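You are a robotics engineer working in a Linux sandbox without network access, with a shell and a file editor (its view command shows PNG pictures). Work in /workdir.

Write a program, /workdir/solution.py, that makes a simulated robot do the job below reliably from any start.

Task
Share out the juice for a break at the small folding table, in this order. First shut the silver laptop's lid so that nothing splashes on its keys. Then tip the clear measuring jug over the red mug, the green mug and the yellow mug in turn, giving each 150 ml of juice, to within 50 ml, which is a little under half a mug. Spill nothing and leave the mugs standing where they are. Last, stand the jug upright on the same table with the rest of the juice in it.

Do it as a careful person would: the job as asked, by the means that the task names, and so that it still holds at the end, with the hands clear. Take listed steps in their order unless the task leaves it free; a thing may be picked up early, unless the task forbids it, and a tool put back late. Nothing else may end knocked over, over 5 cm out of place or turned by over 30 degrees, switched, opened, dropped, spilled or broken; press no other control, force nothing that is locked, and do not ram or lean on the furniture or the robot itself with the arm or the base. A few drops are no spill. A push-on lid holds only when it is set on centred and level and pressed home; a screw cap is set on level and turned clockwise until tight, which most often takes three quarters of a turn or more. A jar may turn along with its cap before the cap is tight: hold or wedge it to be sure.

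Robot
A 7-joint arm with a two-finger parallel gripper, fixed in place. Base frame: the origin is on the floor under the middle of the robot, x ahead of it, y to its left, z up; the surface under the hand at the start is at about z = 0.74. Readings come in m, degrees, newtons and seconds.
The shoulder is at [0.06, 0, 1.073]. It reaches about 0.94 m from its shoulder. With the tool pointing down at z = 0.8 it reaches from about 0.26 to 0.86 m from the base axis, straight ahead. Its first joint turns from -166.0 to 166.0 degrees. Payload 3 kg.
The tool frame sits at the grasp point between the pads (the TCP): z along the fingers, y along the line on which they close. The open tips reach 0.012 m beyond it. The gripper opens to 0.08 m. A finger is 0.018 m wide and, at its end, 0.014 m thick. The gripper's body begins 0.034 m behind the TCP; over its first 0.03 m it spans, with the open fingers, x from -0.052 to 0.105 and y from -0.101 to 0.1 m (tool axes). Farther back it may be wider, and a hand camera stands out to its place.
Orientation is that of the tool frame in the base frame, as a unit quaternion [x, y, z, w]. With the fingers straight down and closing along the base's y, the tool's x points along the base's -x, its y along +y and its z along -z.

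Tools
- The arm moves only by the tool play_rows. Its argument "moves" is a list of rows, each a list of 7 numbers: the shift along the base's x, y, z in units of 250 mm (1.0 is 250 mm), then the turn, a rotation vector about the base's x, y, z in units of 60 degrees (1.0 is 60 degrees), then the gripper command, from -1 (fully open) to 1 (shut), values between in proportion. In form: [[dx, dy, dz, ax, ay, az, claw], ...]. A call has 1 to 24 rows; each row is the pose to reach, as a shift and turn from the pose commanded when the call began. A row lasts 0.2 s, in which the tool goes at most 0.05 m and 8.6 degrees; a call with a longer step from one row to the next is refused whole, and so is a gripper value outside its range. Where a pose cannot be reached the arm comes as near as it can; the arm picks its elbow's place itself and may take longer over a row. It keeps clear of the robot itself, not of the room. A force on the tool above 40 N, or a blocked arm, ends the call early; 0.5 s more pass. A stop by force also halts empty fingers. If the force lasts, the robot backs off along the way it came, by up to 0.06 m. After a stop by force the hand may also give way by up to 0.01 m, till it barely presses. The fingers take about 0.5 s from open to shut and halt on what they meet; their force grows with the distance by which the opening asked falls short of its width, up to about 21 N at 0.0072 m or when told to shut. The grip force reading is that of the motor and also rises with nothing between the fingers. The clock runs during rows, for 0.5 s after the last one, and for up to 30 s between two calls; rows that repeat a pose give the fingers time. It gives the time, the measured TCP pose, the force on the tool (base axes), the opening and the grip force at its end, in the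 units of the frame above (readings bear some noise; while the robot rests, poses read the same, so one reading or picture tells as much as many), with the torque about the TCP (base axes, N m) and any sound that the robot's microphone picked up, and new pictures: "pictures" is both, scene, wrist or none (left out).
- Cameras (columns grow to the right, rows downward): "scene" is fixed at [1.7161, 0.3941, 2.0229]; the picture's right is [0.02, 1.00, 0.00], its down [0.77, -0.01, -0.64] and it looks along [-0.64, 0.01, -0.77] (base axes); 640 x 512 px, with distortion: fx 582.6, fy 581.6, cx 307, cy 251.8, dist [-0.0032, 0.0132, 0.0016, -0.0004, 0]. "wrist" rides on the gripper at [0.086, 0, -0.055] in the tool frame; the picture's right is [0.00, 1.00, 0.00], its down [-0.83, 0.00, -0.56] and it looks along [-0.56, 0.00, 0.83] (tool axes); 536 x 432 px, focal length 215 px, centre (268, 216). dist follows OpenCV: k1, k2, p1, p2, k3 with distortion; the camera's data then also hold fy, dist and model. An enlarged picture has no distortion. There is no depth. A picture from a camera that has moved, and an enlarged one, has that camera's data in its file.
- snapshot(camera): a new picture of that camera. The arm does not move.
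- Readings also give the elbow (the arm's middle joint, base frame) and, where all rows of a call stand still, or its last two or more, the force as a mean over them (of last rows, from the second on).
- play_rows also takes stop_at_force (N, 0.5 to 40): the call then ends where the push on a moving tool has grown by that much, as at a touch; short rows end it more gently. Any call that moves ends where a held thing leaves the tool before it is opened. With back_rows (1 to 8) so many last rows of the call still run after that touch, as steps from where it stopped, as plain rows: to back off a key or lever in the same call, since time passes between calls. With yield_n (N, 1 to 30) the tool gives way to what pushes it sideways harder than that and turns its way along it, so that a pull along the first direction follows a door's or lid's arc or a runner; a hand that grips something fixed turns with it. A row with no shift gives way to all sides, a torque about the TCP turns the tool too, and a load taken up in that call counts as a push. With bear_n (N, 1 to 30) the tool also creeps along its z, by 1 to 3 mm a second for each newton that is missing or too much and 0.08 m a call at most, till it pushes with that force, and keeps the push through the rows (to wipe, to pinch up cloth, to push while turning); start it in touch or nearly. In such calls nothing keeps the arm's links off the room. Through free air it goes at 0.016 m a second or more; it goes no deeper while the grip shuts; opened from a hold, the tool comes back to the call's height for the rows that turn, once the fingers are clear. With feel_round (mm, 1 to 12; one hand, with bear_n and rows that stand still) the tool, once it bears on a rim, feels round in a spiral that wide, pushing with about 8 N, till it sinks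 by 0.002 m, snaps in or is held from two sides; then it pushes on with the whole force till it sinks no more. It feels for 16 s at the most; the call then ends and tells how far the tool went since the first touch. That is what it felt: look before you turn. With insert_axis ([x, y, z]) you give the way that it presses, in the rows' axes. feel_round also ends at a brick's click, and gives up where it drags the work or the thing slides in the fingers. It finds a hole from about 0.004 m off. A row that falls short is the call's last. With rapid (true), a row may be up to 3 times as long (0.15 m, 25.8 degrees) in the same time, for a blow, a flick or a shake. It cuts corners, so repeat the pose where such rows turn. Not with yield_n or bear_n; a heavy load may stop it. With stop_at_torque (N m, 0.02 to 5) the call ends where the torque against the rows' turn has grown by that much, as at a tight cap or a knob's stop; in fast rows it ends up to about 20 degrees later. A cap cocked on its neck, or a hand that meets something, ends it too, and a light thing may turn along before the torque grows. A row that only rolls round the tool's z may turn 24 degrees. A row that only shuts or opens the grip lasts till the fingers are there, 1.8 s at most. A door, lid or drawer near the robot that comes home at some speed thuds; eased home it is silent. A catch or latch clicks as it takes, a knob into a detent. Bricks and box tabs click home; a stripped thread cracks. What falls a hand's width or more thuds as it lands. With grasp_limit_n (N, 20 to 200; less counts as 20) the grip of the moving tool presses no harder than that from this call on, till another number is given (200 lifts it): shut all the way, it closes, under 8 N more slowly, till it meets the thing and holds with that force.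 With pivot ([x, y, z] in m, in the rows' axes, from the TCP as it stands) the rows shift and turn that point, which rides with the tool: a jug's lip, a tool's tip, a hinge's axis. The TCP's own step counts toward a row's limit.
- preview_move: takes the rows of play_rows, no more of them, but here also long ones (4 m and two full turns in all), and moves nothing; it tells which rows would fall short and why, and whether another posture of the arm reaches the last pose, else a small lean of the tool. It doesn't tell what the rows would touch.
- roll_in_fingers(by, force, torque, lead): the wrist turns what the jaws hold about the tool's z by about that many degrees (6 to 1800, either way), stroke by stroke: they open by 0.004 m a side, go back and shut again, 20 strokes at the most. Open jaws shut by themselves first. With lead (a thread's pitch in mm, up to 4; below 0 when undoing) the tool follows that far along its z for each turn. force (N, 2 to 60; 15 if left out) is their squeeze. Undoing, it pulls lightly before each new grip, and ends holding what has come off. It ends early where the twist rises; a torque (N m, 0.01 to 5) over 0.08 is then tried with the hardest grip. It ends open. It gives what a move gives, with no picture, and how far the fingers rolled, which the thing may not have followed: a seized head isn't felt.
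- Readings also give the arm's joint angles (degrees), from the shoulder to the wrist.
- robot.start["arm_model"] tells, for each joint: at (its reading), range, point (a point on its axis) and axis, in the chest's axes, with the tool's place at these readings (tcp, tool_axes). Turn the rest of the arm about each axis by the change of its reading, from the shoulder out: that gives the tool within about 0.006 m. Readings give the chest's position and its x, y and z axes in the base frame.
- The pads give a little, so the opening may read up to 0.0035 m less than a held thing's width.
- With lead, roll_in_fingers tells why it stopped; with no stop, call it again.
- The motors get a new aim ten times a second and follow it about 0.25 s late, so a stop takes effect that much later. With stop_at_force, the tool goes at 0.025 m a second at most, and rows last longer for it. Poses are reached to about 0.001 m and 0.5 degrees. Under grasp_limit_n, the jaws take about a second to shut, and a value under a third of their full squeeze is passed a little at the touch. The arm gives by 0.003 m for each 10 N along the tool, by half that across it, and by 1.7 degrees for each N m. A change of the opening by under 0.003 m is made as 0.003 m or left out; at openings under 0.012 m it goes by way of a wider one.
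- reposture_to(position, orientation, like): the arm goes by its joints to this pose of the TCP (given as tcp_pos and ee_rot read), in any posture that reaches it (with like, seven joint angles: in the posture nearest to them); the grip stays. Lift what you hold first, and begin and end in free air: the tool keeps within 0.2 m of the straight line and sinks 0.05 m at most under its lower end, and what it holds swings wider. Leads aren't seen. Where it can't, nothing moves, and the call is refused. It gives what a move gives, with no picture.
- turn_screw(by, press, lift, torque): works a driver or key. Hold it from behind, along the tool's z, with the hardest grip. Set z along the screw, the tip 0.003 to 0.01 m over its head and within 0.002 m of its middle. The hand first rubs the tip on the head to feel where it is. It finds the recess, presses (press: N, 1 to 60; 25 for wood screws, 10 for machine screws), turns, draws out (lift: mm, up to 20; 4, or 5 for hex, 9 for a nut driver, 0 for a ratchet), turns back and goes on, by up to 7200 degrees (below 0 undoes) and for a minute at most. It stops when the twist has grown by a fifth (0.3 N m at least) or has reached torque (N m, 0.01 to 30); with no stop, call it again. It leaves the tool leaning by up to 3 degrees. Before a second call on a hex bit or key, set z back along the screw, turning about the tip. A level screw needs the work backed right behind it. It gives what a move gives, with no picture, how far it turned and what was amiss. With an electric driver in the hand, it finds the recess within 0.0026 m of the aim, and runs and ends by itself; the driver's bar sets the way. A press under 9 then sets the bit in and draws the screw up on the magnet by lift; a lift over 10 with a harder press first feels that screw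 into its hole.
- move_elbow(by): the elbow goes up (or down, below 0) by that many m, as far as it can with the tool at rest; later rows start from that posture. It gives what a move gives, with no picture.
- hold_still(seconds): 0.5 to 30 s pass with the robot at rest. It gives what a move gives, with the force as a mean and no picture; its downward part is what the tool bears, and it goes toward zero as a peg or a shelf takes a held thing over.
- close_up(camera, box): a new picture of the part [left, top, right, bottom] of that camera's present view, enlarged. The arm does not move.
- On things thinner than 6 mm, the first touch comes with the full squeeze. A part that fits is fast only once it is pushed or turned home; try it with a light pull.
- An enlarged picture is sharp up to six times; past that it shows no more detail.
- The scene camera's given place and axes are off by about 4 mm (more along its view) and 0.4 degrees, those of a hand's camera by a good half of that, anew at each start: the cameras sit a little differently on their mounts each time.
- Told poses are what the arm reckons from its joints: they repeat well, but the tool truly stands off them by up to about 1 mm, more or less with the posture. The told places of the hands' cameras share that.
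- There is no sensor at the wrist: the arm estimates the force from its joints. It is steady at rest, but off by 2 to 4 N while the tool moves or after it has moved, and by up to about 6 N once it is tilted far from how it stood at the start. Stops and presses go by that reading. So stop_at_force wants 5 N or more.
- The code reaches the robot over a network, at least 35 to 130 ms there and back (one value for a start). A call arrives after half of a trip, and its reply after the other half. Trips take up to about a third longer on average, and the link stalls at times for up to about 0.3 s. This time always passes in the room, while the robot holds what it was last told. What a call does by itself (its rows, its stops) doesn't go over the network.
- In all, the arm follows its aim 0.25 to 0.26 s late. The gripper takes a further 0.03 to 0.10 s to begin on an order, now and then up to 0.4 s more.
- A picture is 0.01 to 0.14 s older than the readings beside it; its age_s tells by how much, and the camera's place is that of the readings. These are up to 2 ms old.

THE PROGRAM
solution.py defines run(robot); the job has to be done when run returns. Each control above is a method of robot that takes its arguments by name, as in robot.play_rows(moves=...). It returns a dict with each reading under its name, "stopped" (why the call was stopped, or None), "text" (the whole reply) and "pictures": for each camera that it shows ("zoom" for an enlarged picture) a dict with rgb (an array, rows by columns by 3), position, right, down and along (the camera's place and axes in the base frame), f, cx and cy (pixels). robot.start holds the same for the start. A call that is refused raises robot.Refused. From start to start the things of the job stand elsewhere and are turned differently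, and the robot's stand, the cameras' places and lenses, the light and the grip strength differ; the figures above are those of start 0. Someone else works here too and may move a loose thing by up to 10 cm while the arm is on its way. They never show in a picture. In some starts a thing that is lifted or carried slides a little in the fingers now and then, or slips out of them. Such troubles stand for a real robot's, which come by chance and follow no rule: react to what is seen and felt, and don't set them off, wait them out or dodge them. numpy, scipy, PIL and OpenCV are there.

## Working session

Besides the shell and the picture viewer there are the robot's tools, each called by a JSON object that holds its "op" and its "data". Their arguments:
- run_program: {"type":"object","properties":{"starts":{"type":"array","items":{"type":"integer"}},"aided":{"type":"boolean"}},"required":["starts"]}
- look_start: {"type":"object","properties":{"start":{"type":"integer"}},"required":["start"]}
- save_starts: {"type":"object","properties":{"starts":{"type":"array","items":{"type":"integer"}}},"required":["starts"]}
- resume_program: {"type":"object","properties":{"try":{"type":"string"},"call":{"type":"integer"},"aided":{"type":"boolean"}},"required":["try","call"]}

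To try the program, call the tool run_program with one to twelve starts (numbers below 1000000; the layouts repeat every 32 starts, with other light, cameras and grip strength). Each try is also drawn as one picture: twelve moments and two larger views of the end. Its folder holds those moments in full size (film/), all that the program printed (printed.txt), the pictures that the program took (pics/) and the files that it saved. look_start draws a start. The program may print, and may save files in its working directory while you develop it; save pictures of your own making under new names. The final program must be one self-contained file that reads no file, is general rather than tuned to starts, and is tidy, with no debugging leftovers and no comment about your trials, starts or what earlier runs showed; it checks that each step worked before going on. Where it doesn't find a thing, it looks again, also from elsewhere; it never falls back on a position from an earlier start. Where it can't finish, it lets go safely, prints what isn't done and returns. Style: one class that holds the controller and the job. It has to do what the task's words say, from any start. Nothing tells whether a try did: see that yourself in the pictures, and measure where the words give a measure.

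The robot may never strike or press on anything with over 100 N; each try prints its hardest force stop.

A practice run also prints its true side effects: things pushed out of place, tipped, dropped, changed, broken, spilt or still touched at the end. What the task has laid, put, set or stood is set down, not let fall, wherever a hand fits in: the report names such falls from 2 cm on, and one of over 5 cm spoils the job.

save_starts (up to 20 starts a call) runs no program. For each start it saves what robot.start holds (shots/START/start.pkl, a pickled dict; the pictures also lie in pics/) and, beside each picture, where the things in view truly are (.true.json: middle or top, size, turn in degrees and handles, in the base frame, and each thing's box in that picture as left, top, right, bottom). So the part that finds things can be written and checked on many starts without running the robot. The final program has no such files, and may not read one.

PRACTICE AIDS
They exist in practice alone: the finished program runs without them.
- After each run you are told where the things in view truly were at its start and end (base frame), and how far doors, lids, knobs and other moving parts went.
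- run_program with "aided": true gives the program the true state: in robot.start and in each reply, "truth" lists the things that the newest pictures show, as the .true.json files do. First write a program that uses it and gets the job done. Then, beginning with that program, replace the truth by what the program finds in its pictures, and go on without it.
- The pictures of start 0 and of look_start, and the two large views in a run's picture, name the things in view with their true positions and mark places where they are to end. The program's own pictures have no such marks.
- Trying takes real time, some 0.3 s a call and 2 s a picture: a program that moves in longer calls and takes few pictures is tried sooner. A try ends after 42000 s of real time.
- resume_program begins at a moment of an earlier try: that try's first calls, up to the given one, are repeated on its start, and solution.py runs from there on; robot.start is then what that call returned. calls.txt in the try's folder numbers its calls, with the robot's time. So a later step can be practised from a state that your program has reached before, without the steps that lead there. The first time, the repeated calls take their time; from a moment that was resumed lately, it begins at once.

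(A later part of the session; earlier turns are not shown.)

```bash
cd /workdir && cat src/c_see.py
```

```text
    # ------------------------------------------------------------------ taking pictures

    @staticmethod
    def white_balance(pic):
        """Colour gains that make the pale things in a picture grey."""
        rgb = pic["rgb"].reshape(-1, 3).astype(float)
        high, low = rgb.max(1), rgb.min(1)
        pale = rgb[(high > 140) & (high < 250) & (low > 0.65 * high)]
        if len(pale) < 500:
            return np.ones(3)
        tint = np.median(pale, 0)
        return tint.mean() / tint

    @staticmethod
    def carried(pic, pose):
        """A camera's data after the camera has been moved by a pose."""
        axes = {key: pose[:3, :3] @ pic[key] for key in ("right", "down", "along")}
        return {**pic, **axes, "position": pose[:3, :3] @ pic["position"] + pose[:3, 3]}

    def developed(self, pic, camera):
        """The picture with its true viewpoint, balanced colours and their HSV form."""
        colour = (pic["rgb"] * self.gains[camera] / 255).astype(np.float32)
        hsv = cv2.cvtColor(cv2.GaussianBlur(colour, (0, 0), 0.7), cv2.COLOR_RGB2HSV)
        hsv[..., 0] = (hsv[..., 0] + 90) % 360 - 90
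        position = pic["position"] + (camera == "wrist") * self.mount_error @ camera_axes(pic)
        return {**pic, "position": position, "colour": colour, "hsv": hsv, "edges": {}}

    def fit_mount(self, pic):
        """How far the hand camera sits off its told place, in its axes, from the open fingers."""
        edges = np.r_[FINGER_EDGES, FINGER_EDGES * [1, -1, 1]]
        along = np.linspace(0.1, 0.9, 8)[:, None]
        errors = grid(*[np.arange(-0.0075, 0.008, 0.0015)] * 2, np.arange(-0.012, 0.0125, 0.0015))
        for spread, step, keep in ((2, 0.0006, 20), (0, 0.0002, 5)):
            def score(x, maps=self.edge_maps(pic, spread, 0.02)):
                start, end = np.split(project(pic, edges - (x @ camera_axes(pic))[:, None, None]), 2, 2)
                return self.edge_support(maps, start + along * (end - start), end - start).mean((1, 2))

            errors, support = self.climb(score, errors[np.argsort(-score(errors))[:keep]], [step] * 3)
        return errors[0] * (support[0] > 0.45)

    def snapshot(self, camera):
        pic = self.developed(self.robot.snapshot(camera=camera)["pictures"][camera], camera)
        if camera == "scene":
            self.room_pictures.append(pic)
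        return pic

    def close_up(self, centre, radius):
        """An enlarged picture from the hand of a ball round a point."""
        view = self.carried(self.hand_camera, self.measured_pose())
        pixels = project(view, centre + radius * np.r_[np.eye(3), -np.eye(3)])
        size = np.array(view["rgb"].shape[1::-1])
        low = np.clip(pixels.min(0), 0, size - 40)
        high = np.clip(pixels.max(0), low + 40, size)
        answer = self.robot.close_up(camera="wrist", box=[int(v) for v in (*low, *high)])
        return self.developed(answer["pictures"]["zoom"], "wrist")

    def in_view(self, poses, points):
        """For each tool pose, whether the hand camera has all the points clear of the fingers."""
        pixels = project(self.hand_camera, place(np.linalg.inv(poses), points))
        fingers = project(self.hand_camera, np.array([0.012, 0, FINGER_TIP]))[1]
        return (within(self.hand_camera, pixels, 3) & (pixels[..., 1] < fingers)).all(-1)

    def look_at(self, foot, radius, height, back, side=0.0):
        """Bring the hand camera over a round patch of the table, nearer the robot and aside.

        Returns whether the arm found a way to do so.
        """
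        outward = unit((foot - self.shoulder) * [1, 1, 0])
        ring = foot + radius * heading(np.linspace(0, 2 * np.pi, 12, endpoint=False))
        ring = np.r_[ring, ring + MUG_HEIGHT * UP]
        if self.hold is None:
            yaw, lean, nearer = (grid.ravel() for grid in np.meshgrid(
                np.radians(np.arange(-90, 91, 30)), np.radians([0, 12, 24]), [0, 0.05, 0.1, -0.05]))
            eyes = foot + height * UP + side * np.cross(UP, outward) - (back + nearer[:, None]) * outward
            poses = turn(np.cross(outward, UP), lean) @ hand_down(bearing(-outward) + yaw)
            poses = shift(eyes) @ poses @ shift(-self.hand_camera["position"])
            cost = 30 * np.abs(nearer) + 0.3 * np.abs(yaw) + 20 * ~self.in_view(poses, ring)
        else:
            # The jug stays upright, and the patch is seen aslant, past the jug's handle.
            yaw, azimuth, distance = grid(np.radians(np.arange(0, 360, 15)), np.radians([25, 50]),
                                          (0.16, 0.11)).T
            eye = place(np.linalg.inv(self.hold), self.hand_camera["position"][None])[0]
            patch = eye * [1, 1, 0] + (distance + side)[:, None] * heading(-np.sign(eye[1]) * azimuth)
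            rise = max(self.carry_height() - self.table, height - eye[2] - 0.05)
            poses = shift(foot + rise * UP) @ turn(UP, yaw) @ shift(-patch) @ np.linalg.inv(self.hold)
            cost = 20 * ~self.in_view(poses, ring) - 60 * distance
        return self.go_to_best(poses[:, None], cost + self.effort(poses[:, None])) is not None

    # ------------------------------------------------------------------ reading pictures

    @staticmethod
    def colour_mask(pic, name):
        low, high, saturation, brightness = COLOURS[name]
        hue, sat, value = np.moveaxis(pic["hsv"], -1, 0)
        return ((hue > low) & (hue < high) & (sat > saturation) & (value > brightness)).astype("f4")

    @staticmethod
    def colourfulness(pic, name):
        """A smooth measure of how strongly each pixel has a colour."""
        red, green, blue = np.moveaxis(cv2.GaussianBlur(pic["colour"], (0, 0), 0.8), -1, 0)
        excess = {"red": red - green, "green": green - (red + blue) / 2,
                  "yellow": green - blue, "juice": red - (green + blue) / 2}[name]
        return excess / ((red + green + blue) / 3 + 0.08)

    @staticmethod
    def edge_strength(pic, knee):
        """Edge strength in twelve directions, from 0 to 1; a half for a slope of about knee."""
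        image = cv2.GaussianBlur(np.log(pic["colour"] + 0.08), (0, 0), 0.8)
        dx, dy = (cv2.Sobel(image, -1, *order, scale=1 / 8) for order in ((1, 0), (0, 1)))
        mean = np.full((1, 3), 1 / 3)
        slope = np.sqrt(cv2.transform(dx * dx + dy * dy, mean))
        busy = cv2.blur(np.minimum(slope, 4 * knee), (21, 21))
        column, row = np.meshgrid(*[np.arange(-5.0, 6)] * 2)
        maps = []
        for angle in np.arange(12) * np.pi / 12:
            c, s = float(np.cos(angle)), float(np.sin(angle))
            line = np.exp(-(column * c + row * s) ** 2 / 18 - (row * c - column * s) ** 2 / 0.6)
            line = np.where(line > 0.02, line, 0) / line[line > 0.02].sum()
            across = cv2.transform(cv2.filter2D(dy * c - dx * s, -1, line) ** 2, mean)
            along = cv2.filter2D(cv2.transform(np.abs(dx * c + dy * s), mean), -1, line)
            strength = np.maximum(np.sqrt(across) - along, 0)
            maps.append(strength / (strength + knee + busy))
        return maps

    def edge_maps(self, pic, spread, knee):
        """A picture's edge strengths, widened by so many pixels and framed by zeros."""
        if knee not in pic["edges"]:
            pic["edges"][knee] = self.edge_strength(pic, knee)
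        disc = cv2.getStructuringElement(cv2.MORPH_ELLIPSE, (2 * spread + 1,) * 2)
        return np.array([np.pad(cv2.dilate(layer, disc), 1) for layer in pic["edges"][knee]])

    @staticmethod
    def edge_support(maps, pixels, directions):
        """The strength of edges that run through these pixels in these directions."""
        layer = np.rint(bearing(directions) * 12 / np.pi).astype(int) % 12
        column = np.clip(pixels[..., 0] + 1.5, 0, maps.shape[2] - 1).astype(int)
        row = np.clip(pixels[..., 1] + 1.5, 0, maps.shape[1] - 1).astype(int)
        return maps[layer, row, column]

    @staticmethod
    def fit_ring(ring, guess, slack, views, reaches):
        """Fit a level ring to the edge at which the views' images fall off outwards.

        ring(x) gives its points in the order of ROUND. Returns x and the share that was found.
        """
        guess = np.array(guess, float)
        best, share = guess, 0.0
        for reach in reaches:
            marks = []
            for pic, image in views:
                points = ring(best)
                pixels = project(pic, points)
                along = unit(np.roll(pixels, -1, 0) - np.roll(pixels, 1, 0))
                normals = along[:, ::-1] * [1, -1]
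                normals *= (normals * (project(pic, points + 0.001 * ROUND) - pixels)).sum(-1)[:, None]
                steps = np.linspace(-reach, reach, 41)
                lines = pixels[:, None] + 1000 * steps[:, None] * normals[:, None]
                fall = -gaussian_filter1d(sample(image, lines), 1.0, axis=1, order=1, mode="nearest")
                edges = lines[np.arange(len(lines)), fall.argmax(1)]
                sharp = fall.max(1) / (50 * reach) > 0.015
                marks.append((pic, edges, normals / (normals ** 2).sum(-1, keepdims=True),
                              sharp & within(pic, lines).all(1)))

            def misfit(x, marks=marks):
                """Distances in mm from the ring to the edges, and from the guess in slacks."""
                parts = [((project(pic, ring(x)) - edges) * normals).sum(-1)[used]
                         for pic, edges, normals, used in marks]
                return np.concatenate(parts + [(x - guess) / slack])

            fit = least_squares(misfit, best, x_scale=slack, loss="cauchy", f_scale=150 * reach, max_nfev=20)
            best = fit.x
            share = (np.abs(fit.fun[:-len(best)]) < 0.8).sum() / (len(ROUND) * len(views))
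        return best, share

    @staticmethod
    def climb(score, guesses, steps, rounds=12):
        """Improve each of some guesses by random steps. Returns them and their scores, best first."""
        rng, guesses = np.random.default_rng(0), guesses.copy()
        scores = score(guesses)
        for _ in range(rounds):
            trials = guesses[:, None] + rng.normal(size=(len(guesses), 24, len(steps))) * steps
            tried = score(trials.reshape(-1, len(steps))).reshape(len(guesses), -1)
            better = tried.max(1) > scores
            guesses[better] = trials[better, tried.argmax(1)[better]]
            scores = np.maximum(scores, tried.max(1))
        order = np.argsort(-scores)
        return guesses[order], scores[order]

    def spot(self, thing, pics, centre, span):
        """The likeliest places of a mug or the jug within a span of a point, the best first."""
        radius, heights, hollow = MUG_RADIUS, (0.02, 0.045, 0.07), MUG_HEIGHT
        if thing == "jug":
            radius, heights, hollow = JUG_BORE, (0.012, 0.03, 0.048), JUG_HEIGHT + 0.06
        steps = np.arange(-span, span, 0.008)
        feet = np.stack(np.meshgrid(centre[0] + steps, centre[1] + steps, self.table), -1)[:, :, 0]
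        scores = []
        for pic in pics:
            mask = self.colour_mask(pic, "juice" if thing == "jug" else thing)
            facing = bearing(pic["position"] - feet)

            def cover(spots):
                return np.mean([sample(mask, project(pic, feet + r * heading(facing + a) + z * UP))
                                for r, a, z in spots], 0)

            wall = cover(itertools.product([radius], (-1.1, -0.5, 0, 0.5, 1.1), heights))
            sides = [cover(itertools.product([radius + 0.02], [a], heights)) for a in (-1.6, 1.6)]
            front = cover(itertools.product([radius + 0.02], (-0.7, 0, 0.7), [0]))
            above = cover(itertools.product([0.02], (2.2, 3.1, 4.1), [hollow]))
            scores.append(np.maximum(wall - 0.4 * (sum(sides) + front + above), 0))
        total, clearest = np.sum(scores, 0), np.max(scores, 0)
        total = cv2.GaussianBlur(total, (0, 0), 1.0)
        peaks = (total == cv2.dilate(total, np.ones((11, 11)))) & (clearest > 0.35)
        peaks &= np.linalg.norm((feet - self.shoulder)[..., :2], axis=-1) < 1.0
        return feet[peaks][np.argsort(-total[peaks])]

    # ------------------------------------------------------------------ the mugs

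    def fit_mug(self, mug, pic, near):
        """The foot of a mug near a point, from the glaze ring on its rim; None if not there."""
        image = self.colourfulness(pic, mug)
        mask = cv2.GaussianBlur(self.colour_mask(pic, mug), (0, 0), 1.5)
        steps = np.arange(-0.03, 0.031, 0.0015)
        rims = near + MUG_HEIGHT * UP + grid(steps, steps, np.arange(-0.02, 0.021, 0.005))
        outer, inner = (sample(mask, project(pic, rims[:, None] + radius * ROUND[::2]))
                        for radius in (MUG_GLAZE_RING + 0.001, MUG_GLAZE_RING - 0.0018))
        score = (outer - inner).mean(-1)
        if score.max() < 0.2:
            return None
        rim, share = self.fit_ring(lambda x: x + MUG_GLAZE_RING * ROUND, rims[score.argmax()],
                                   np.full(3, 0.01), [(pic, -image)], (0.003, 0.0015))
        return rim - MUG_HEIGHT * UP if share > 0.5 else None

    def mug_handle(self, mug, pic, foot):
        """The angles from each of ROUND to where a mug's handle may be; zeros if it is not seen."""
        arc = ((0.05, 0.079), (0.058, 0.077), (0.066, 0.071), (0.071, 0.061))
        points = np.array([foot + r * ROUND + z * UP for r, z in arc])
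        rays = points - pic["position"]
        behind = [np.linalg.norm((points + rays * (foot[2] + z - points[..., 2:]) / rays[..., 2:]
                                  - foot)[..., :2], axis=-1) for z in np.linspace(0, MUG_HEIGHT, 12)]
        free = np.min(behind, 0) > MUG_RADIUS + 0.003
        hits = (sample(self.colour_mask(pic, mug), project(pic, points)) * free).sum(0)
        score = hits / np.maximum(free.sum(0), 2)
        possible = (score >= 0.75 * score.max()) | (score.max() < 0.7)
        return np.abs(wrap(bearing(ROUND)[:, None] - bearing(ROUND[possible]))).min(1)

    def moved_mugs(self):
        """The mugs whose colour the room's camera now shows where it has not shown it before."""
        earlier, pic = list(self.room_pictures), self.snapshot("scene")
        moved = set()
        for mug in MUGS:
            fresh = self.colour_mask(pic, mug) > np.max([self.colour_mask(old, mug) for old in earlier], 0)
            rows, columns = np.nonzero(cv2.erode(fresh.astype("u1"), np.ones((4, 4))))
            middle = self.places[mug] + MUG_HEIGHT / 2 * UP
            reach = 0.16 * pic["f"] / np.linalg.norm(middle - pic["position"])
            if (np.linalg.norm(np.c_[columns, rows] - project(pic, middle), axis=-1) < reach).any():
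                moved.add(mug)
        return moved

    def mug_content(self, pic, foot):
        """The juice in a mug, from where its surface meets the white wall; None if unclear."""
        levels = np.arange(MUG_FLOOR, MUG_HEIGHT - 0.004, 0.00025)[:, None, None]
        edge = foot + mug_bore(levels) * ROUND + levels * UP
        rays = pic["position"] - edge
        at_rim = edge + rays * (MUG_HEIGHT - levels) / rays[..., 2:]
        seen = np.linalg.norm((at_rim - foot)[..., :2], axis=-1) < MUG_BORE[1] - 0.002
        count = np.maximum(seen.sum(-1), 12)
        image, mask = self.colourfulness(pic, "juice"), self.colour_mask(pic, "juice in a mug")
        inside, outside = (sample(image, project(pic, edge + step * ROUND)) for step in (-0.0005, 0.0005))
        contrast = (np.minimum(inside - outside, 0.5) * seen).sum(-1) / count
        filled = (sample(mask, project(pic, edge - 0.003 * ROUND)) * seen).sum(-1) / count
        best = np.argmax(contrast * (filled > 0.5))
        if filled[best] > 0.5 and contrast[best] > 0.05:
            return float(mug_volume(levels[best, 0, 0] + MENISCUS))
        return 0.0 if filled[0] < 0.3 and seen[0].sum() > 12 else None

    # ------------------------------------------------------------------ the jug

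    def fit_juice(self, pics, near):
        """The foot of the upright jug beside a point and the juice in it; None if it is not there."""
        def ring(x, more=0.0):
            return (x + near[2] * UP)[..., None, :] + (jug_bore(x[..., 2]) + more)[..., None, None] * ROUND

        steps = np.arange(-0.032, 0.033, 0.004)
        surfaces = grid(near[0] + steps, near[1] + steps, np.arange(0.008, 0.125, 0.006))
        views, score = [], 0
        for pic in pics:
            mask = cv2.GaussianBlur(self.colour_mask(pic, "juice"), (0, 0), 1.0)
            image = np.clip(self.colourfulness(pic, "juice"), 0, 0.7) * (0.5 + 0.5 * mask)
            inside, outside = (sample(image, project(pic, ring(surfaces, more)[:, ::3]))
                               for more in (-0.003, 0.003))
            score = score + np.clip(inside - outside, -0.1, 0.2).mean(-1) / len(pics)
            views.append((pic, image))
        if score.max() < 0.05:
            return None
        x, share = self.fit_ring(ring, surfaces[score.argmax()], np.full(3, 0.01), views, (0.005, 0.002))
        return (np.r_[x[:2], near[2]], jug_volume(x[2])) if share > 0.4 else None

    @staticmethod
    def jug_outline(jugs, pic):
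        """Pixels and directions of the edges of rim, handle, wall and foot for poses of the jug."""
        eye = place(np.linalg.inv(jugs), pic["position"][None])

        def wall(z, azimuth, depth=JUG_WALL):
            return (jug_bore(z, azimuth) + depth)[..., None] * heading(azimuth) + np.asarray(z)[..., None] * UP

        azimuth = np.pi + np.radians(np.r_[-170:-45:8, -42:43:3, 50:171:8]) + 0 * eye[..., 0]
        rim = [wall(JUG_HEIGHT, azimuth + step, JUG_WALL / 2) for step in (0, 0.01)]

        spine = np.insert(HANDLE_SPINE, 1, 0, axis=1)
        run = unit(np.gradient(spine, axis=0))
        deep, normal = np.cross(run, Y), unit(np.cross(run, spine - eye))
        a, b = HANDLE_HALF_WIDTH * normal[..., 1:2], HANDLE_HALF_DEPTH * (normal * deep).sum(-1, keepdims=True)
        offset = (HANDLE_HALF_WIDTH * a * Y + HANDLE_HALF_DEPTH * b * deep) / np.hypot(a, b)
        handle = [(spine + side * offset, spine + side * offset + 0.001 * run) for side in (1, -1)]

        graze = np.arccos(np.minimum((jug_bore(eye[..., 2]) + JUG_WALL) / np.hypot(eye[..., 0], eye[..., 1]), 1))
        z = np.linspace(0.01, 0.1, 7)
        sides = [(wall(z, azimuth), wall(z + 0.001, azimuth))
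                 for azimuth in (bearing(eye) + graze, bearing(eye) - graze)]
        azimuth = bearing(eye) + graze * np.linspace(-0.9, 0.9, 10)
        foot = wall(0.002, azimuth), wall(0.002, azimuth + 0.01)

        pixels, ahead = (project(pic, place(jugs, np.concatenate(parts, 1)))
                         for parts in zip(rim, *handle, *sides, foot))
        return pixels, ahead - pixels

    def jug_support(self, poses, pics, spread):
        """A function that tells how well the pictures' edges bear out the jug poses(x)."""
        maps = [self.edge_maps(pic, spread, 0.004) for pic in pics]

        def score(x):
            return np.mean([self.edge_support(edges, *self.jug_outline(poses(x), pic)).mean(-1)
                            for pic, edges in zip(pics, maps)], 0)
        return score

    def fit_jug_handle(self, pics, foot):
        """The jug's foot and the bearing of its handle, and that bearing's lead over others."""
        def poses(x):
            return shift(foot + x[:, :3]) @ turn(UP, x[:, 3])

        steps = (-0.0012, 0, 0.0012)
        x = grid(steps, steps, (-0.003, 0, 0.003), np.radians(np.arange(0, 360, 1.5)))
        score = self.jug_support(poses, pics, 2)(x)
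        best = x[score.argmax()]
        lead = score.max() - score[np.abs(wrap(x[:, 3] - best[3])) > 0.35].max()
        x = self.climb(self.jug_support(poses, pics, 1), x[np.argsort(-score)[:8]],
                       [0.0004, 0.0004, 0.0008, 0.006])[0][0]
        return foot + x[:3] * [1, 1, 0], x[3], lead

    def fit_held_jug(self, pic, jug, pivot):
        """The pose of a jug that may have slid, swung round a point and spun, and its support."""
        def poses(x):
            swing = shift(pivot + x[:, 3:]) @ turn(x[:, :3] * [1, 1, 0]) @ shift(-pivot)
            return jug @ swing @ turn(UP, x[:, 2])

        pixels = self.jug_outline(jug[None], pic)[0][0]
        palm = project(self.hand_camera, PALM_EDGE)[1]
        seen = within(pic, pixels, 15) & (pixels[:, 1] < palm - 15)
        x = grid(*[np.radians(np.arange(-most, most + 1, 2)) for most in (4, 4, 10)],
                 [0], [0], np.arange(-0.018, 0.0031, 0.003))
        likely = np.array([0.03, 0.04, 0.06, 0.002, 0.002, 0.008])
        for spread, step, keep in ((3, 0.15, 24), (1, 0.08, 12), (0, 0.04, 8)):
            def score(x, maps=self.edge_maps(pic, spread, 0.004)):
                support = self.edge_support(maps, *self.jug_outline(poses(x), pic))
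                return support[:, seen].mean(-1) - 0.01 * np.log1p((x / likely) ** 2).sum(-1)

            x, scores = self.climb(score, x[np.argsort(-score(x))[:keep]], step * likely, 10)
        return poses(x[:3].mean(0, keepdims=True))[0], scores[0]

    # ------------------------------------------------------------------ the laptop

    @staticmethod
    def laptop_corners(laptops):
        """The corners (n, 8, 3) of the lid's face and of the base for (x, y, yaw, lid angle)."""
        x, y, yaw, angle = laptops.T
        angle = np.abs(angle)
        front, across = heading(yaw)[:, None], heading(yaw + np.pi / 2)[:, None]
        cos, sin = np.cos(angle)[:, None, None], np.sin(angle)[:, None, None]
        depth = LAPTOP_DEPTH * np.array([0, 1, 1, 0])[:, None]
        hinge = (np.stack([x, y, np.full_like(x, HINGE_HEIGHT)], -1)[:, None]
                 + LAPTOP_HALF_WIDTH * np.array([-1, -1, 1, 1])[:, None] * across)
        lid = hinge + depth * (cos * front + sin * UP) + LID_FACE * (cos * UP - sin * front)
        return np.concatenate([lid, hinge + depth * front], 1)

    def laptop_support(self, laptops, pics, maps, count):
        """How well the pictures' edges bear out the lid's sides and the base's front."""
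        corners = self.laptop_corners(laptops) + self.table * UP
        along = (np.arange(count)[:, None] + 0.5) / count
        total = 0
        for pic, edges in zip(pics, maps):
            pixels = project(pic, corners).astype("f4")
            start = pixels[:, [0, 1, 2, 3, 5], None]
            sides = pixels[:, [1, 2, 3, 0, 6], None] - start
            support = self.edge_support(edges, start + along.astype("f4") * sides, sides).mean(-1)
            support = np.sqrt(support * np.minimum(np.linalg.norm(sides[:, :, 0], axis=-1) / 30, 1))
            total = total + support @ [0.22, 0.22, 0.22, 0.22, 0.12]
        return total / len(pics)

    def lid_plainness(self, laptops, pics):
        """The share of each lid's face that looks like bare metal: smooth, grey and not dark."""
        lid = self.laptop_corners(laptops)[:, :4] + self.table * UP
        a, b = (grid.reshape(-1, 1) for grid in np.meshgrid(*[(0.17, 0.39, 0.61, 0.83)] * 2))
        points = lid[:, :1] + a * (lid[:, 1:2] - lid[:, :1]) + b * (lid[:, 3:] - lid[:, :1])
        return np.mean([sample(self.plain_grey(pic), project(pic, points)).mean(-1) for pic in pics], 0)

    @staticmethod
    def plain_grey(pic):
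        value = cv2.GaussianBlur(np.log(pic["hsv"][..., 2] + 0.08), (0, 0), 0.7)
        ripple = cv2.morphologyEx(value, cv2.MORPH_GRADIENT, np.ones((5, 5)))
        return ((ripple < 0.13) & (pic["hsv"][..., 1] < 0.27) & (pic["hsv"][..., 2] > 0.16)).astype("f4")

    def refine_laptops(self, laptops, pics, stages):
        """Climb from guesses of the laptop's pose. Returns the best pose and its score."""
        for spread, step, keep in stages:
            maps = [self.edge_maps(pic, spread, 0.015) for pic in pics]
            laptops, score = self.climb(lambda x, maps=maps: self.laptop_support(x, pics, maps, 14),
                                        laptops, step * np.array([1, 1, 5, 5]))
            score *= 0.5 + 0.5 * self.lid_plainness(laptops, pics)
            order = np.argsort(-score)[:keep]
            laptops, score = laptops[order], score[order]
        return np.r_[laptops[0, :3], abs(laptops[0, 3])], score[0]

    def search_laptop(self, pics, centre):
        """The laptop's pose anywhere near a point, and its score."""
        steps = np.arange(-0.7, 0.7, 0.018)
        middles = np.stack(np.meshgrid(centre[0] + steps, centre[1] + steps, self.table + 0.07), -1)
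        middles = middles.reshape(-1, 3)
        middles = middles[np.linalg.norm((middles - self.shoulder)[:, :2], axis=-1) < 1.15]
        plain = np.mean([sample(cv2.blur(self.plain_grey(pic), (15, 15)), project(pic, middles))
                         for pic in pics], 0)
        middles = middles[np.argsort(-plain)[:2000]]
        maps = [self.edge_maps(pic, 4, 0.015) for pic in pics]
        found, scores = [], []
        for yaw, angle in itertools.product(np.radians(np.arange(0, 360, 7.5)),
                                            np.radians(np.arange(4, 77, 12))):
            hinges = middles - 0.5 * LAPTOP_DEPTH * np.cos(angle) * heading(yaw)
            laptops = np.c_[hinges[:, :2], np.tile([yaw, angle], (len(hinges), 1))]
            score = self.laptop_support(laptops, pics, maps, 6)
            best = np.argsort(-score)[:12]
            found.append(laptops[best])
            scores.append(score[best])
        found = np.concatenate(found)
        score = np.concatenate(scores) * (0.5 + 0.5 * self.lid_plainness(found, pics))
        return self.refine_laptops(found[np.argsort(-score)[:200]], pics,
                                   ((2, 0.006, 30), (1, 0.002, 1)))
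```

```bash
cd /workdir && cat src/d_plan.py dev.py build.py t14.py
```

```text
    # ------------------------------------------------------------------ planning a pour

    def capacity(self, tilt, roll, head):
        """What the jug holds at a tilt, its spout rolled aside, filled to a head over the lip."""
        up = (turn(Y, -np.radians(tilt)) @ turn(UP, roll))[2, :3]
        azimuth = np.pi + np.linspace(-0.7, 0.7, 57)
        rim = jug_bore(JUG_HEIGHT, azimuth)[:, None] * heading(azimuth) + JUG_HEIGHT * UP
        depth = (rim @ up).min() + head - self.jug_cells @ up
        return 1e6 * CELL ** 3 * np.clip(depth / CELL + 0.5, 0, 1).sum()

    def brim_tilt(self, volume, roll=0.0, head=0.0):
        """The tilt at which this much juice stands level with the lip, or a head over it."""
        tilts = np.arange(86.0, 0, -2)
        return np.interp(volume, [self.capacity(tilt, roll, head) for tilt in tilts], tilts)

    def tipped(self, lip, way, tilt, roll):
        """Tool poses that put the jug's lip there, tipped towards the bearing way."""
        jug = turn(UP, way + np.pi) @ turn(Y, -np.radians(tilt)) @ turn(UP, roll)
        return shift(lip) @ jug @ shift(-LIP) @ np.linalg.inv(self.hold)

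    def lift_needed(self, poses, mug):
        """How far poses must rise for the jug and the hand to clear everything below them."""
        points = place(poses @ self.hold, self.jug_skin)
        floor = np.maximum(self.floor(points, 0.012, snug=mug), self.table + LAPTOP_HEIGHT)
        balls = place(poses, HAND[:, :3])
        return np.maximum((floor + 0.011 - points[..., 2]).max(-1),
                          (self.floor(balls, 0.04) + HAND[:, 3] + 0.01 - balls[..., 2]).max(-1))

    def carry_height(self):
        """The height of the jug's foot when it is carried."""
        return self.table + MUG_HEIGHT + 0.025

    def approach(self, mug, way, roll, ready, peak):
        """Paths from the upright jug to the ready tilt over a mug, and on to the peak tilt.

        Returns the paths and the heights of the lip over the rim while it pours.
        """
        way, roll = way[:, None], roll[:, None]
        rim = self.places[mug] + MUG_HEIGHT * UP
        pouring = self.tipped(rim, way, np.linspace(ready, peak, 4), roll)
        gaps = np.maximum(self.lift_needed(pouring, mug), LEAST_DROP)
        pouring[..., 2, 3] += gaps
        gap = gaps[:, 0]

        # The upright jug hangs from about where the wrist will be, and swings back under it.
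        t = np.linspace(0, 1, 13)[:-1]
        tipping = self.tipped(rim, way, ready * ease(t / 0.8), roll)
        wrist = place(tipping[:, [0, -1]], HAND[-1:, :3])[:, :, 0] * [1, 1, 0]
        outward = wrist[:, 1] - self.shoulder
        distance = np.linalg.norm(outward, axis=-1, keepdims=True)
        hover = self.shoulder + unit(outward) * np.clip(distance, 0.42, 0.72) - wrist[:, 0]
        tipping[..., :3, 3] += hover[:, None] * (1 - ease(t / 0.7))[:, None]
        top = self.carry_height() + JUG_HEIGHT - rim[2]
        lift = gap[:, None] + (top - gap[:, None]) * (1 - ease((t - 0.2) / 0.8))
        lift = np.maximum(lift, self.lift_needed(tipping, None) + 0.004)
        tipping[..., 2, 3] += np.maximum.accumulate(lift[:, ::-1], axis=1)[:, ::-1]
        return np.concatenate([tipping, pouring], 1), gaps

    def pour_options(self, mug, ready, peak):
        """Ways of pouring into a mug: their bearings, rolls, paths, lip heights and costs."""
        way, roll = grid(np.radians(np.arange(0, 360, 15)), np.radians([0, -7, 7, -14, 14])).T
        paths, gaps = self.approach(mug, way, roll, ready, peak + 1)
        drop = gaps[:, 1:].mean(-1)
        cost = 1.5 * (roll / np.radians(7)) ** 2 + 150 * (drop - LEAST_DROP)
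        return way, roll, paths, gaps, np.where(drop < 0.07, cost, np.inf)

    def tilts_for(self, juice, amount, roll=0.0):
        """The tilt just short of pouring, and the one that pours this much."""
        ready = self.brim_tilt(juice) - READY_MARGIN
        return ready, min(self.brim_tilt(juice - amount, roll, self.head), ready + MOST_SWEEP)

    def grasp_options(self):
        """The two tool poses round the jug's wall and handle, and the cost of the pours left."""
        grasps = shift(GRIP_POINT) @ turn(Y, GRIP_CANT) @ hand_down(np.radians([90, -90]))
        costs = np.zeros(len(grasps))
        for index, hold in enumerate(np.linalg.inv(grasps)):
            self.hold, juice = hold, self.juice
            for mug in (mug for mug in MUGS if self.served[mug] < TOP_UP_BELOW):
                amount = SERVING - self.served[mug]
                paths, _, cost = self.pour_options(mug, *self.tilts_for(juice, amount))[2:]
                cost += self.strain(paths, self.posture_for(paths[:, 0])) + self.trespass(paths)
                costs[index] += min(cost.min(), 100)
                juice -= amount
        self.hold = None
        return self.jug_pose() @ grasps, costs

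# ---- development logging (not part of the final program)
import time as _time, pickle as _pickle
_log=open('log.txt','w')
def LOG(*a):
    print(*a,file=_log,flush=True)
class _Spy:
    def __init__(s,robot):
        s._r=robot; s.start=robot.start; s.Refused=robot.Refused; s.T={}; s.n=0; s.clock=0; s.note(robot.start)
    def note(s,o):
        s.clock=o.get('clock',s.clock); s.minw=min(s.__dict__.get('minw',1),o.get('grip_width',1))
        mugs=[t for t in o.get('truth',[]) if t['name']=='mug']
        for t in o.get('truth',[]):
            n=t['name']
            if n in('mug','measuring jug'):
                a=np.radians(t['yaw']); f=np.r_[t['centre'][:2],t['foot_top_z'][0]]-(.015 if n!='mug' else .019)*heading(a)
                if n=='mug':
                    if len(mugs)==3: n=MUGS[[m is t for m in mugs].index(True)]
                    elif all(m in s.T for m in MUGS): n=min(MUGS,key=lambda m:np.linalg.norm(s.T[m][0]-f))
                    else: continue
                else: n='jug'
                if n in s.T and np.linalg.norm(s.T[n][0]-f)>.004 and (n!='jug' or max(f[2],s.T[n][0][2])<.7415): LOG(f'  !! MOVED {n} {s.T[n][0].round(3)} -> {f.round(3)} yaw {np.degrees(s.T[n][1]):.0f}->{t["yaw"]} at call {s.n} t={s.clock} tcp {s.tcp}')
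                s.T[n]=(f,a,t)
            elif n=='laptop lid':
                if n in s.T and np.linalg.norm(np.array(s.T[n]['pivot'])-t['pivot'])>.004: LOG('  !! MOVED laptop',s.T[n]['pivot'],t['pivot'],s.n)
                s.T[n]=t
        s.tcp=o.get('tcp_pos',s.__dict__.get('tcp'))
    def __getattr__(s,name):
        f=getattr(s._r,name)
        def g(**kw):
            s.n+=1; o=f(**kw); s.note(o)
            if name=='play_rows' and len(kw['moves'])==24 and 'jug' in s.T and s.T['jug'][2]['tilt']>25: LOG('  tilted',s.n,s.clock,s.T['jug'][2]['tilt'],o['wrist_force'],o['grip_width'])
            if o.get('stopped'): LOG('  STOP',s.n,o['stopped'],o.get('wrist_force'))
            if 'would fall short' in o: LOG('  short',s.n,o['would fall short'][:150])
            for l in o.get('text','').split('\n'):
                if l.startswith('heard'): LOG('  ',s.n,l)
            return o
        return g
def _fmt(v):
    if isinstance(v,dict): return 'pic'
    if isinstance(v,(tuple,list)): return '('+', '.join(_fmt(x) for x in v)+')'
    if isinstance(v,np.ndarray): return str(v.round(4).tolist()) if v.size<=6 else f'arr{v.shape}'
    if isinstance(v,(float,np.floating)): return f'{v:.4f}'
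    return 'fn' if callable(v) else str(v)
def _err(J,n):
    T=J.robot.T
    if n not in T or n not in J.places: return ''
    g=J.handle_gaps.get(n); h=J.jug_handle if n=='jug' else None
    if g is not None: return f' ERR {n} {((J.places[n]-T[n][0])*1e3).round(1).tolist()} handlegap {np.degrees(g[int(round(np.degrees(T[n][1])/5))%72]):.0f} n{(g<.01).sum()}'
    return f' ERR {n} {((J.places[n]-T[n][0])*1e3).round(1).tolist()} handle {"-" if h is None else round(np.degrees(wrap(h-T[n][1])),1)}'
def _hold(J,h):
    if h is None: return 'None'
    p=np.linalg.inv(h)[:3,3]; j=J.measured_pose()@h; t=J.robot.T.get('jug')
    c=place(j,np.array([[.015,0,.0725]]))[0]
    up=j[2,:3]
    return f'tcp_in_jug {(p*1e3).round(1).tolist()} up_in_jug {np.degrees(up[:2]).round(2).tolist()}'+(f' centre_err {((c-t[2]["centre"])*1e3).round(1).tolist()} true tilt {t[2]["tilt"]} yawerr {np.degrees(wrap(bearing(j[:3,0])-t[1])):.1f}' if t else '')
def _trace(name):
    f=getattr(JuiceRound,name)
    def g(J,*a,**k):
        t0=_time.process_time(); x=''
        try: r=f(J,*a,**k)
        except RuntimeError as e: LOG(f'[{J.robot.n} {J.robot.clock}] {name} RAISED {e}'); raise
        if name=='measure_mug': x=_err(J,a[0])
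        if name=='measure_jug': x=_err(J,'jug')+f' juice {J.seen_in.get("jug")} book {J.juice}'
        if name=='survey': x=f' table {J.table:.4f}'+_err(J,'jug')
        if name=='hold_is_sound': x=' '+_hold(J,J.hold)+f" w {J.reading['grip_width']}"
        if name=='take_stock': x=f' served {J.served} juice {J.juice:.0f} head {J.head*1e3:.2f}'
        if name=='pour': x=f' {J.last_pour} juice {J.juice:.0f} head {J.head*1e3:.2f} real {_time.ctime()[11:19]}'
        if name=='shut_laptop': x=f' minw {J.robot.minw}'
        if name=='let_jug_down': x=f' jug {J.robot.T.get("jug",[0,0,{}])[2].get("centre")}'
        if name=='stand_jug': x=_err(J,'jug')
        if name=='grip': x=f" w {J.reading['grip_width']} F {J.reading['wrist_force']}"
        if name in('refine_laptops',) and 'laptop lid' in J.robot.T:
            t=J.robot.T['laptop lid']; d=np.array(t['handles'][0])-t['pivot']
            x=f' ERR {((r[0][:2]-t["pivot"][:2])*1e3).round(1).tolist()} yaw {np.degrees(wrap(r[0][2]-bearing(d))):.1f} angle {np.degrees(r[0][3]):.1f}/{t["now"]}'
        LOG(f'[{J.robot.n} {J.robot.clock}] {name}{_fmt(a)[:110]} -> {_fmt(r)}{x} ({_time.process_time()-t0:.1f}s)'); return r
    setattr(JuiceRound,name,g)
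for _n in 'survey measure_mug fit_mug mug_content measure_jug fit_juice fit_jug_handle refine_laptops shut_laptop jug_is_there hold_is_sound lift_jug let_jug_down moved_mugs take_stock recover put_jug_back grip pick_up_jug pour serve stand_jug'.split(): _trace(_n)
def _extra(J):
    if J.hold is not None or 'truth' not in J.robot.start: return
    J.claw=OPEN
    for m in MUGS:
        LOG('extra',m,J.robot.n); J.look_at(J.places[m],.045,.25,.2,0); p=J.close_up(J.places[m]+.06*UP,.075); f=J.fit_mug(m,p,J.places[m])
        if f is not None: J.mug_content(p,f)
def run(robot):
    import traceback
    t0=_time.time(); LOG('real start',_time.ctime())
    J=JuiceRound(_Spy(robot)); LOG('mount',J.mount_error.round(4),'gains',J.gains)
    try:
        J.run(); _extra(J)
    except Exception: LOG(traceback.format_exc()); print('CRASH',traceback.format_exc()[-300:])
    LOG('real',_time.time()-t0,_time.ctime())
import sys
def source(parts=('a_head','b_arm','c_see','d_plan','e_job')): return ''.join(open(f'/workdir/src/{n}.py').read() for n in parts)
if __name__=='__main__':
    s=source()
    for extra in sys.argv[1:]: s+='\n\n'+open(extra).read()
    open('/workdir/solution.py','w').write(s)
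from t_plan import *
import re,glob
J=setup(0)
for f in sorted(sum([glob.glob(f'runs/{r}_start*/log.txt') for r in sys.argv[1:]],[])):
    L=open(f).read().replace('np.float64','').split('\n'); w=None; cur=None; juice=None; std=[]; ex=[]
    for i,l in enumerate(L):
        m=re.search(r'measure_jug.*True.*juice ([\d.]+) book (\S+)',l)
        if m: std.append(f'{float(m.group(1)):.0f}/{m.group(2)[:3]}')
        m=re.search(r'measure_slide.*true tilt (\d+).* w ([\d.]+)',l)
        if m: w=float(m.group(2)); tt=int(m.group(1))
        m=re.search(r'tilted \d+ [\d.]+ (\d+) .* ([\d.]+)$',l)
        if m: w1=float(m.group(2)); w0=w
        m=re.search(r'pour\((\w+), ([\d.]+)\) -> None \(\(?([\d.]+)\)?, \(?([-\d.]+)\)?.* juice (\d+) bias ([\d.]+)',l)
        if m: cur=(m.group(1),)+tuple(float(x) for x in m.groups()[1:])+(w0,w1); rd=[]
        m=re.search(r'mug_content.*-> ([\d.]+)',l)
        if m and cur: rd.append(round(float(m.group(1))))
        if m and i and L[i-2].startswith('extra'): ex.append(round(float(m.group(1))))
        m=re.search(r'take_stock.*juice (\d+)',l)
        if m and cur:
            mug,aim,tilt,roll,j0,b,w0,w1=cur; j1=float(m.group(1)); cur=None
            print(f'{f[5:-8]:12s} {mug:6s} aim {aim:3.0f} j0 {j0:3.0f} tilt {tilt:.1f} roll {np.degrees(roll):3.0f} bias {b:.1f} given {j0-j1:3.0f} eff.bias {tilt-J.brim_tilt(j1,roll):.1f} dw {1e3*(w1-w0):.1f} w0 {w0*1e3:.1f} {rd}')
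    print('    standing/book',std,'extra',ex)
```

{"op": "run_program", "data": {"starts": [7,8,14,15,16,17,18,19], "aided": true}}

```text
start 7: the program ran to its end; ended at 398 s after 303 calls; force stops 0; side effects: none; picture: runs/018_start7/film.png
truly, at the start (base frame, m): laptop lid middle [0.802, 0.454, 0.822], turned to 37.5 degrees (shut 0.0, open 125.0); measuring jug middle [0.332, 0.479, 0.812], turned 139.0 degrees; mug middle [0.51, 0.586, 0.787], turned -108.0 degrees; mug middle [0.556, 0.277, 0.787], turned 40.0 degrees; mug middle [0.307, 0.224, 0.787], turned 9.0 degrees; small folding table top [0.74, 0.39, 0.74], turned 180.0 degrees
truly, at the end (base frame, m): laptop lid middle [0.801, 0.43, 0.757], turned to -0.0 degrees (shut 0.0, open 125.0); measuring jug middle [0.366, 0.431, 0.812], turned -90.0 degrees; mug middle [0.51, 0.586, 0.787], turned -108.0 degrees; mug middle [0.556, 0.277, 0.787], turned 40.0 degrees; mug middle [0.307, 0.224, 0.787], turned 9.0 degrees; small folding table top [0.74, 0.39, 0.74], turned 180.0 degrees
truly, parts that move: laptop lid turns from 0 (shut) to 125 (open) degrees: 37.5 at the start, -0 to 37.5 on the way, -0 at the end; mesh office chair backrest turns from 0 (shut) to 18 (open) degrees: -0 at the start, -0 to -0 on the way, -0 at the end
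The red mug holds about 131 ml.
The green mug holds about 160 ml.
The yellow mug holds about 148 ml.
All steps are done.

start 8: the program ran to its end; ended at 220 s after 174 calls; force stops 0; side effects: none; picture: runs/018_start8/film.png
truly, at the start (base frame, m): laptop lid middle [0.802, 0.554, 0.822], turned to 37.5 degrees (shut 0.0, open 125.0); measuring jug middle [0.334, 0.68, 0.812], turned -94.0 degrees; mug middle [0.549, 0.551, 0.787], turned 81.0 degrees; mug middle [0.31, 0.489, 0.787], turned 158.0 degrees; mug middle [0.355, 0.294, 0.787], turned -76.0 degrees; small folding table top [0.74, 0.49, 0.74], turned 180.0 degrees
truly, at the end (base frame, m): laptop lid middle [0.8, 0.529, 0.757], turned to -0.0 degrees (shut 0.0, open 125.0); measuring jug middle [0.332, 0.649, 0.812], turned -104.0 degrees; mug middle [0.549, 0.551, 0.787], turned 81.0 degrees; mug middle [0.31, 0.489, 0.787], turned 158.0 degrees; mug middle [0.355, 0.294, 0.787], turned -76.0 degrees; small folding table top [0.74, 0.49, 0.74], turned 180.0 degrees
truly, parts that move: laptop lid turns from 0 (shut) to 125 (open) degrees: 37.5 at the start, -0 to 37.5 on the way, -0 at the end
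The red mug holds about 143 ml.
The green mug holds about 146 ml.
The yellow mug holds about 147 ml.
All steps are done.

start 14: the program ran to its end; ended at 159 s after 131 calls; force stops 0; side effects: none; picture: runs/018_start14/film.png
truly, at the start (base frame, m): laptop lid middle [0.802, 0.505, 0.822], turned to 37.5 degrees (shut 0.0, open 125.0); measuring jug middle [0.328, 0.542, 0.812], turned -71.0 degrees; mug middle [0.528, 0.569, 0.787], turned -97.0 degrees; mug middle [0.57, 0.364, 0.787], turned -91.0 degrees; mug middle [0.397, 0.352, 0.787], turned 112.0 degrees; small folding table top [0.74, 0.44, 0.74], turned -180.0 degrees; far studio speaker middle [-0.13, 0.64, 1.025], turned 150.0 degrees
truly, at the end (base frame, m): laptop lid middle [0.8, 0.48, 0.757], turned to -0.0 degrees (shut 0.0, open 125.0); measuring jug middle [0.352, 0.526, 0.812], turned -75.0 degrees; mug middle [0.528, 0.569, 0.787], turned -96.0 degrees; mug middle [0.57, 0.364, 0.787], turned -90.0 degrees; mug middle [0.397, 0.352, 0.787], turned 112.0 degrees; small folding table top [0.74, 0.44, 0.74], turned -180.0 degrees
truly, parts that move: laptop lid turns from 0 (shut) to 125 (open) degrees: 37.5 at the start, -0 to 37.5 on the way, -0 at the end
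The red mug holds about 153 ml.
The green mug holds about 140 ml.
The yellow mug holds about 136 ml.
All steps are done.

start 15: the program ran to its end; ended at 261 s after 197 calls; force stops 0; side effects: none; picture: runs/018_start15/film.png
truly, at the start (base frame, m): laptop lid middle [0.752, 0.555, 0.822], turned to 37.5 degrees (shut 0.0, open 125.0); measuring jug middle [0.257, 0.555, 0.812], turned 78.0 degrees; mug middle [0.443, 0.555, 0.787], turned -47.0 degrees; mug middle [0.506, 0.352, 0.787], turned -44.0 degrees; mug middle [0.217, 0.377, 0.787], turned -75.0 degrees; small folding table top [0.69, 0.49, 0.74], turned -180.0 degrees
truly, at the end (base frame, m): laptop lid middle [0.75, 0.53, 0.757], turned to -0.0 degrees (shut 0.0, open 125.0); measuring jug middle [0.277, 0.508, 0.812], turned -89.0 degrees; mug middle [0.443, 0.555, 0.787], turned -47.0 degrees; mug middle [0.505, 0.352, 0.787], turned -44.0 degrees; mug middle [0.217, 0.377, 0.787], turned -74.0 degrees; small folding table top [0.69, 0.49, 0.74], turned -180.0 degrees
truly, parts that move: laptop lid turns from 0 (shut) to 125 (open) degrees: 37.5 at the start, -0 to 37.5 on the way, -0 at the end; mesh office chair backrest turns from 0 (shut) to 18 (open) degrees: -0 at the start, -0 to -0 on the way, -0 at the end
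The red mug holds about 127 ml.
The green mug holds about 126 ml.
The yellow mug holds about 131 ml.
All steps are done.

start 16: the program ran to its end; ended at 220 s after 163 calls; force stops 0; side effects: none; picture: runs/018_start16/film.png
truly, at the start (base frame, m): laptop lid middle [0.802, 0.405, 0.822], turned to 37.5 degrees (shut 0.0, open 125.0); measuring jug middle [0.292, 0.404, 0.812], turned -170.0 degrees; mug middle [0.543, 0.505, 0.787], turned 105.0 degrees; mug middle [0.515, 0.261, 0.787], turned 110.0 degrees; mug middle [0.335, 0.185, 0.787], turned 29.0 degrees; small folding table top [0.74, 0.34, 0.74], turned -180.0 degrees
truly, at the end (base frame, m): laptop lid middle [0.8, 0.379, 0.757], turned to -0.0 degrees (shut 0.0, open 125.0); measuring jug middle [0.338, 0.377, 0.812], turned -60.0 degrees; mug middle [0.544, 0.505, 0.787], turned 105.0 degrees; mug middle [0.515, 0.261, 0.787], turned 110.0 degrees; mug middle [0.335, 0.185, 0.787], turned 29.0 degrees; small folding table top [0.74, 0.34, 0.74], turned -180.0 degrees
truly, parts that move: laptop lid turns from 0 (shut) to 125 (open) degrees: 37.5 at the start, -0 to 37.5 on the way, -0 at the end; mesh office chair backrest turns from 0 (shut) to 18 (open) degrees: -0 at the start, -0 to -0 on the way, -0 at the end
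The red mug holds about 162 ml.
The green mug holds about 161 ml.
The yellow mug holds about 149 ml.
All steps are done.

start 17: the program ran to its end; ended at 241 s after 182 calls; force stops 0; side effects: none; picture: runs/018_start17/film.png
truly, at the start (base frame, m): laptop lid middle [0.802, 0.505, 0.822], turned to 37.5 degrees (shut 0.0, open 125.0); measuring jug middle [0.324, 0.626, 0.812], turned 81.0 degrees; mug middle [0.457, 0.636, 0.787], turned -94.0 degrees; mug middle [0.653, 0.279, 0.787], turned -144.0 degrees; mug middle [0.48, 0.283, 0.787], turned -35.0 degrees; small folding table top [0.74, 0.44, 0.74], turned -180.0 degrees
truly, at the end (base frame, m): laptop lid middle [0.8, 0.479, 0.757], turned to -0.0 degrees (shut 0.0, open 125.0); measuring jug middle [0.342, 0.574, 0.812], turned -76.0 degrees; mug middle [0.457, 0.636, 0.787], turned -94.0 degrees; mug middle [0.653, 0.279, 0.787], turned -144.0 degrees; mug middle [0.48, 0.283, 0.787], turned -35.0 degrees; small folding table top [0.74, 0.44, 0.74], turned -180.0 degrees
truly, parts that move: laptop lid turns from 0 (shut) to 125 (open) degrees: 37.5 at the start, -0 to 37.5 on the way, -0 at the end; mesh office chair backrest turns from 0 (shut) to 18 (open) degrees: -0 at the start, -0 to -0 on the way, -0 at the end
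The red mug holds about 160 ml.
The green mug holds about 144 ml.
The yellow mug holds about 123 ml.
All steps are done.

start 18: the program ran to its end; ended at 294 s after 227 calls; force stops 0; side effects: none; picture: runs/018_start18/film.png
truly, at the start (base frame, m): laptop lid middle [0.802, 0.454, 0.822], turned to 37.5 degrees (shut 0.0, open 125.0); measuring jug middle [0.324, 0.51, 0.812], turned -154.0 degrees; mug middle [0.503, 0.48, 0.787], turned -77.0 degrees; mug middle [0.494, 0.27, 0.787], turned -168.0 degrees; mug middle [0.323, 0.241, 0.787], turned 22.0 degrees; small folding table top [0.74, 0.39, 0.74], turned 180.0 degrees
truly, at the end (base frame, m): laptop lid middle [0.8, 0.43, 0.757], turned to -0.0 degrees (shut 0.0, open 125.0); measuring jug middle [0.345, 0.482, 0.812], turned -132.0 degrees; mug middle [0.503, 0.48, 0.787], turned -77.0 degrees; mug middle [0.494, 0.27, 0.787], turned -168.0 degrees; mug middle [0.323, 0.241, 0.787], turned 22.0 degrees; small folding table top [0.74, 0.39, 0.74], turned 180.0 degrees
truly, parts that move: laptop lid turns from 0 (shut) to 125 (open) degrees: 37.5 at the start, -0 to 37.5 on the way, -0 at the end; far studio speaker level knob turns from 0 (shut) to 120 (open) degrees: 60 at the start, 60 to 60 on the way, 60 at the end
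The red mug holds about 151 ml.
The green mug holds about 127 ml.
The yellow mug holds about 150 ml.
All steps are done.

start 19: the program ran to its end; ended at 167 s after 131 calls; force stops 0; side effects: none; picture: runs/018_start19/film.png
truly, at the start (base frame, m): laptop lid middle [0.802, 0.455, 0.822], turned to 37.5 degrees (shut 0.0, open 125.0); measuring jug middle [0.453, 0.562, 0.812], turned -26.0 degrees; mug middle [0.314, 0.385, 0.787], turned -170.0 degrees; mug middle [0.596, 0.195, 0.787], turned 6.0 degrees; mug middle [0.477, 0.313, 0.787], turned 160.0 degrees; small folding table top [0.74, 0.39, 0.74], turned -180.0 degrees; far studio speaker middle [-0.13, 0.59, 1.025], turned 150.0 degrees
truly, at the end (base frame, m): laptop lid middle [0.8, 0.43, 0.757], turned to -0.0 degrees (shut 0.0, open 125.0); measuring jug middle [0.447, 0.522, 0.812], turned -75.0 degrees; mug middle [0.314, 0.385, 0.787], turned -170.0 degrees; mug middle [0.596, 0.195, 0.787], turned 6.0 degrees; mug middle [0.477, 0.313, 0.787], turned 160.0 degrees; small folding table top [0.74, 0.39, 0.74], turned -180.0 degrees
truly, parts that move: laptop lid turns from 0 (shut) to 125 (open) degrees: 37.5 at the start, -0 to 37.5 on the way, -0 at the end
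The red mug holds about 133 ml.
The green mug holds about 151 ml.
The yellow mug holds about 133 ml.
All steps are done.
```

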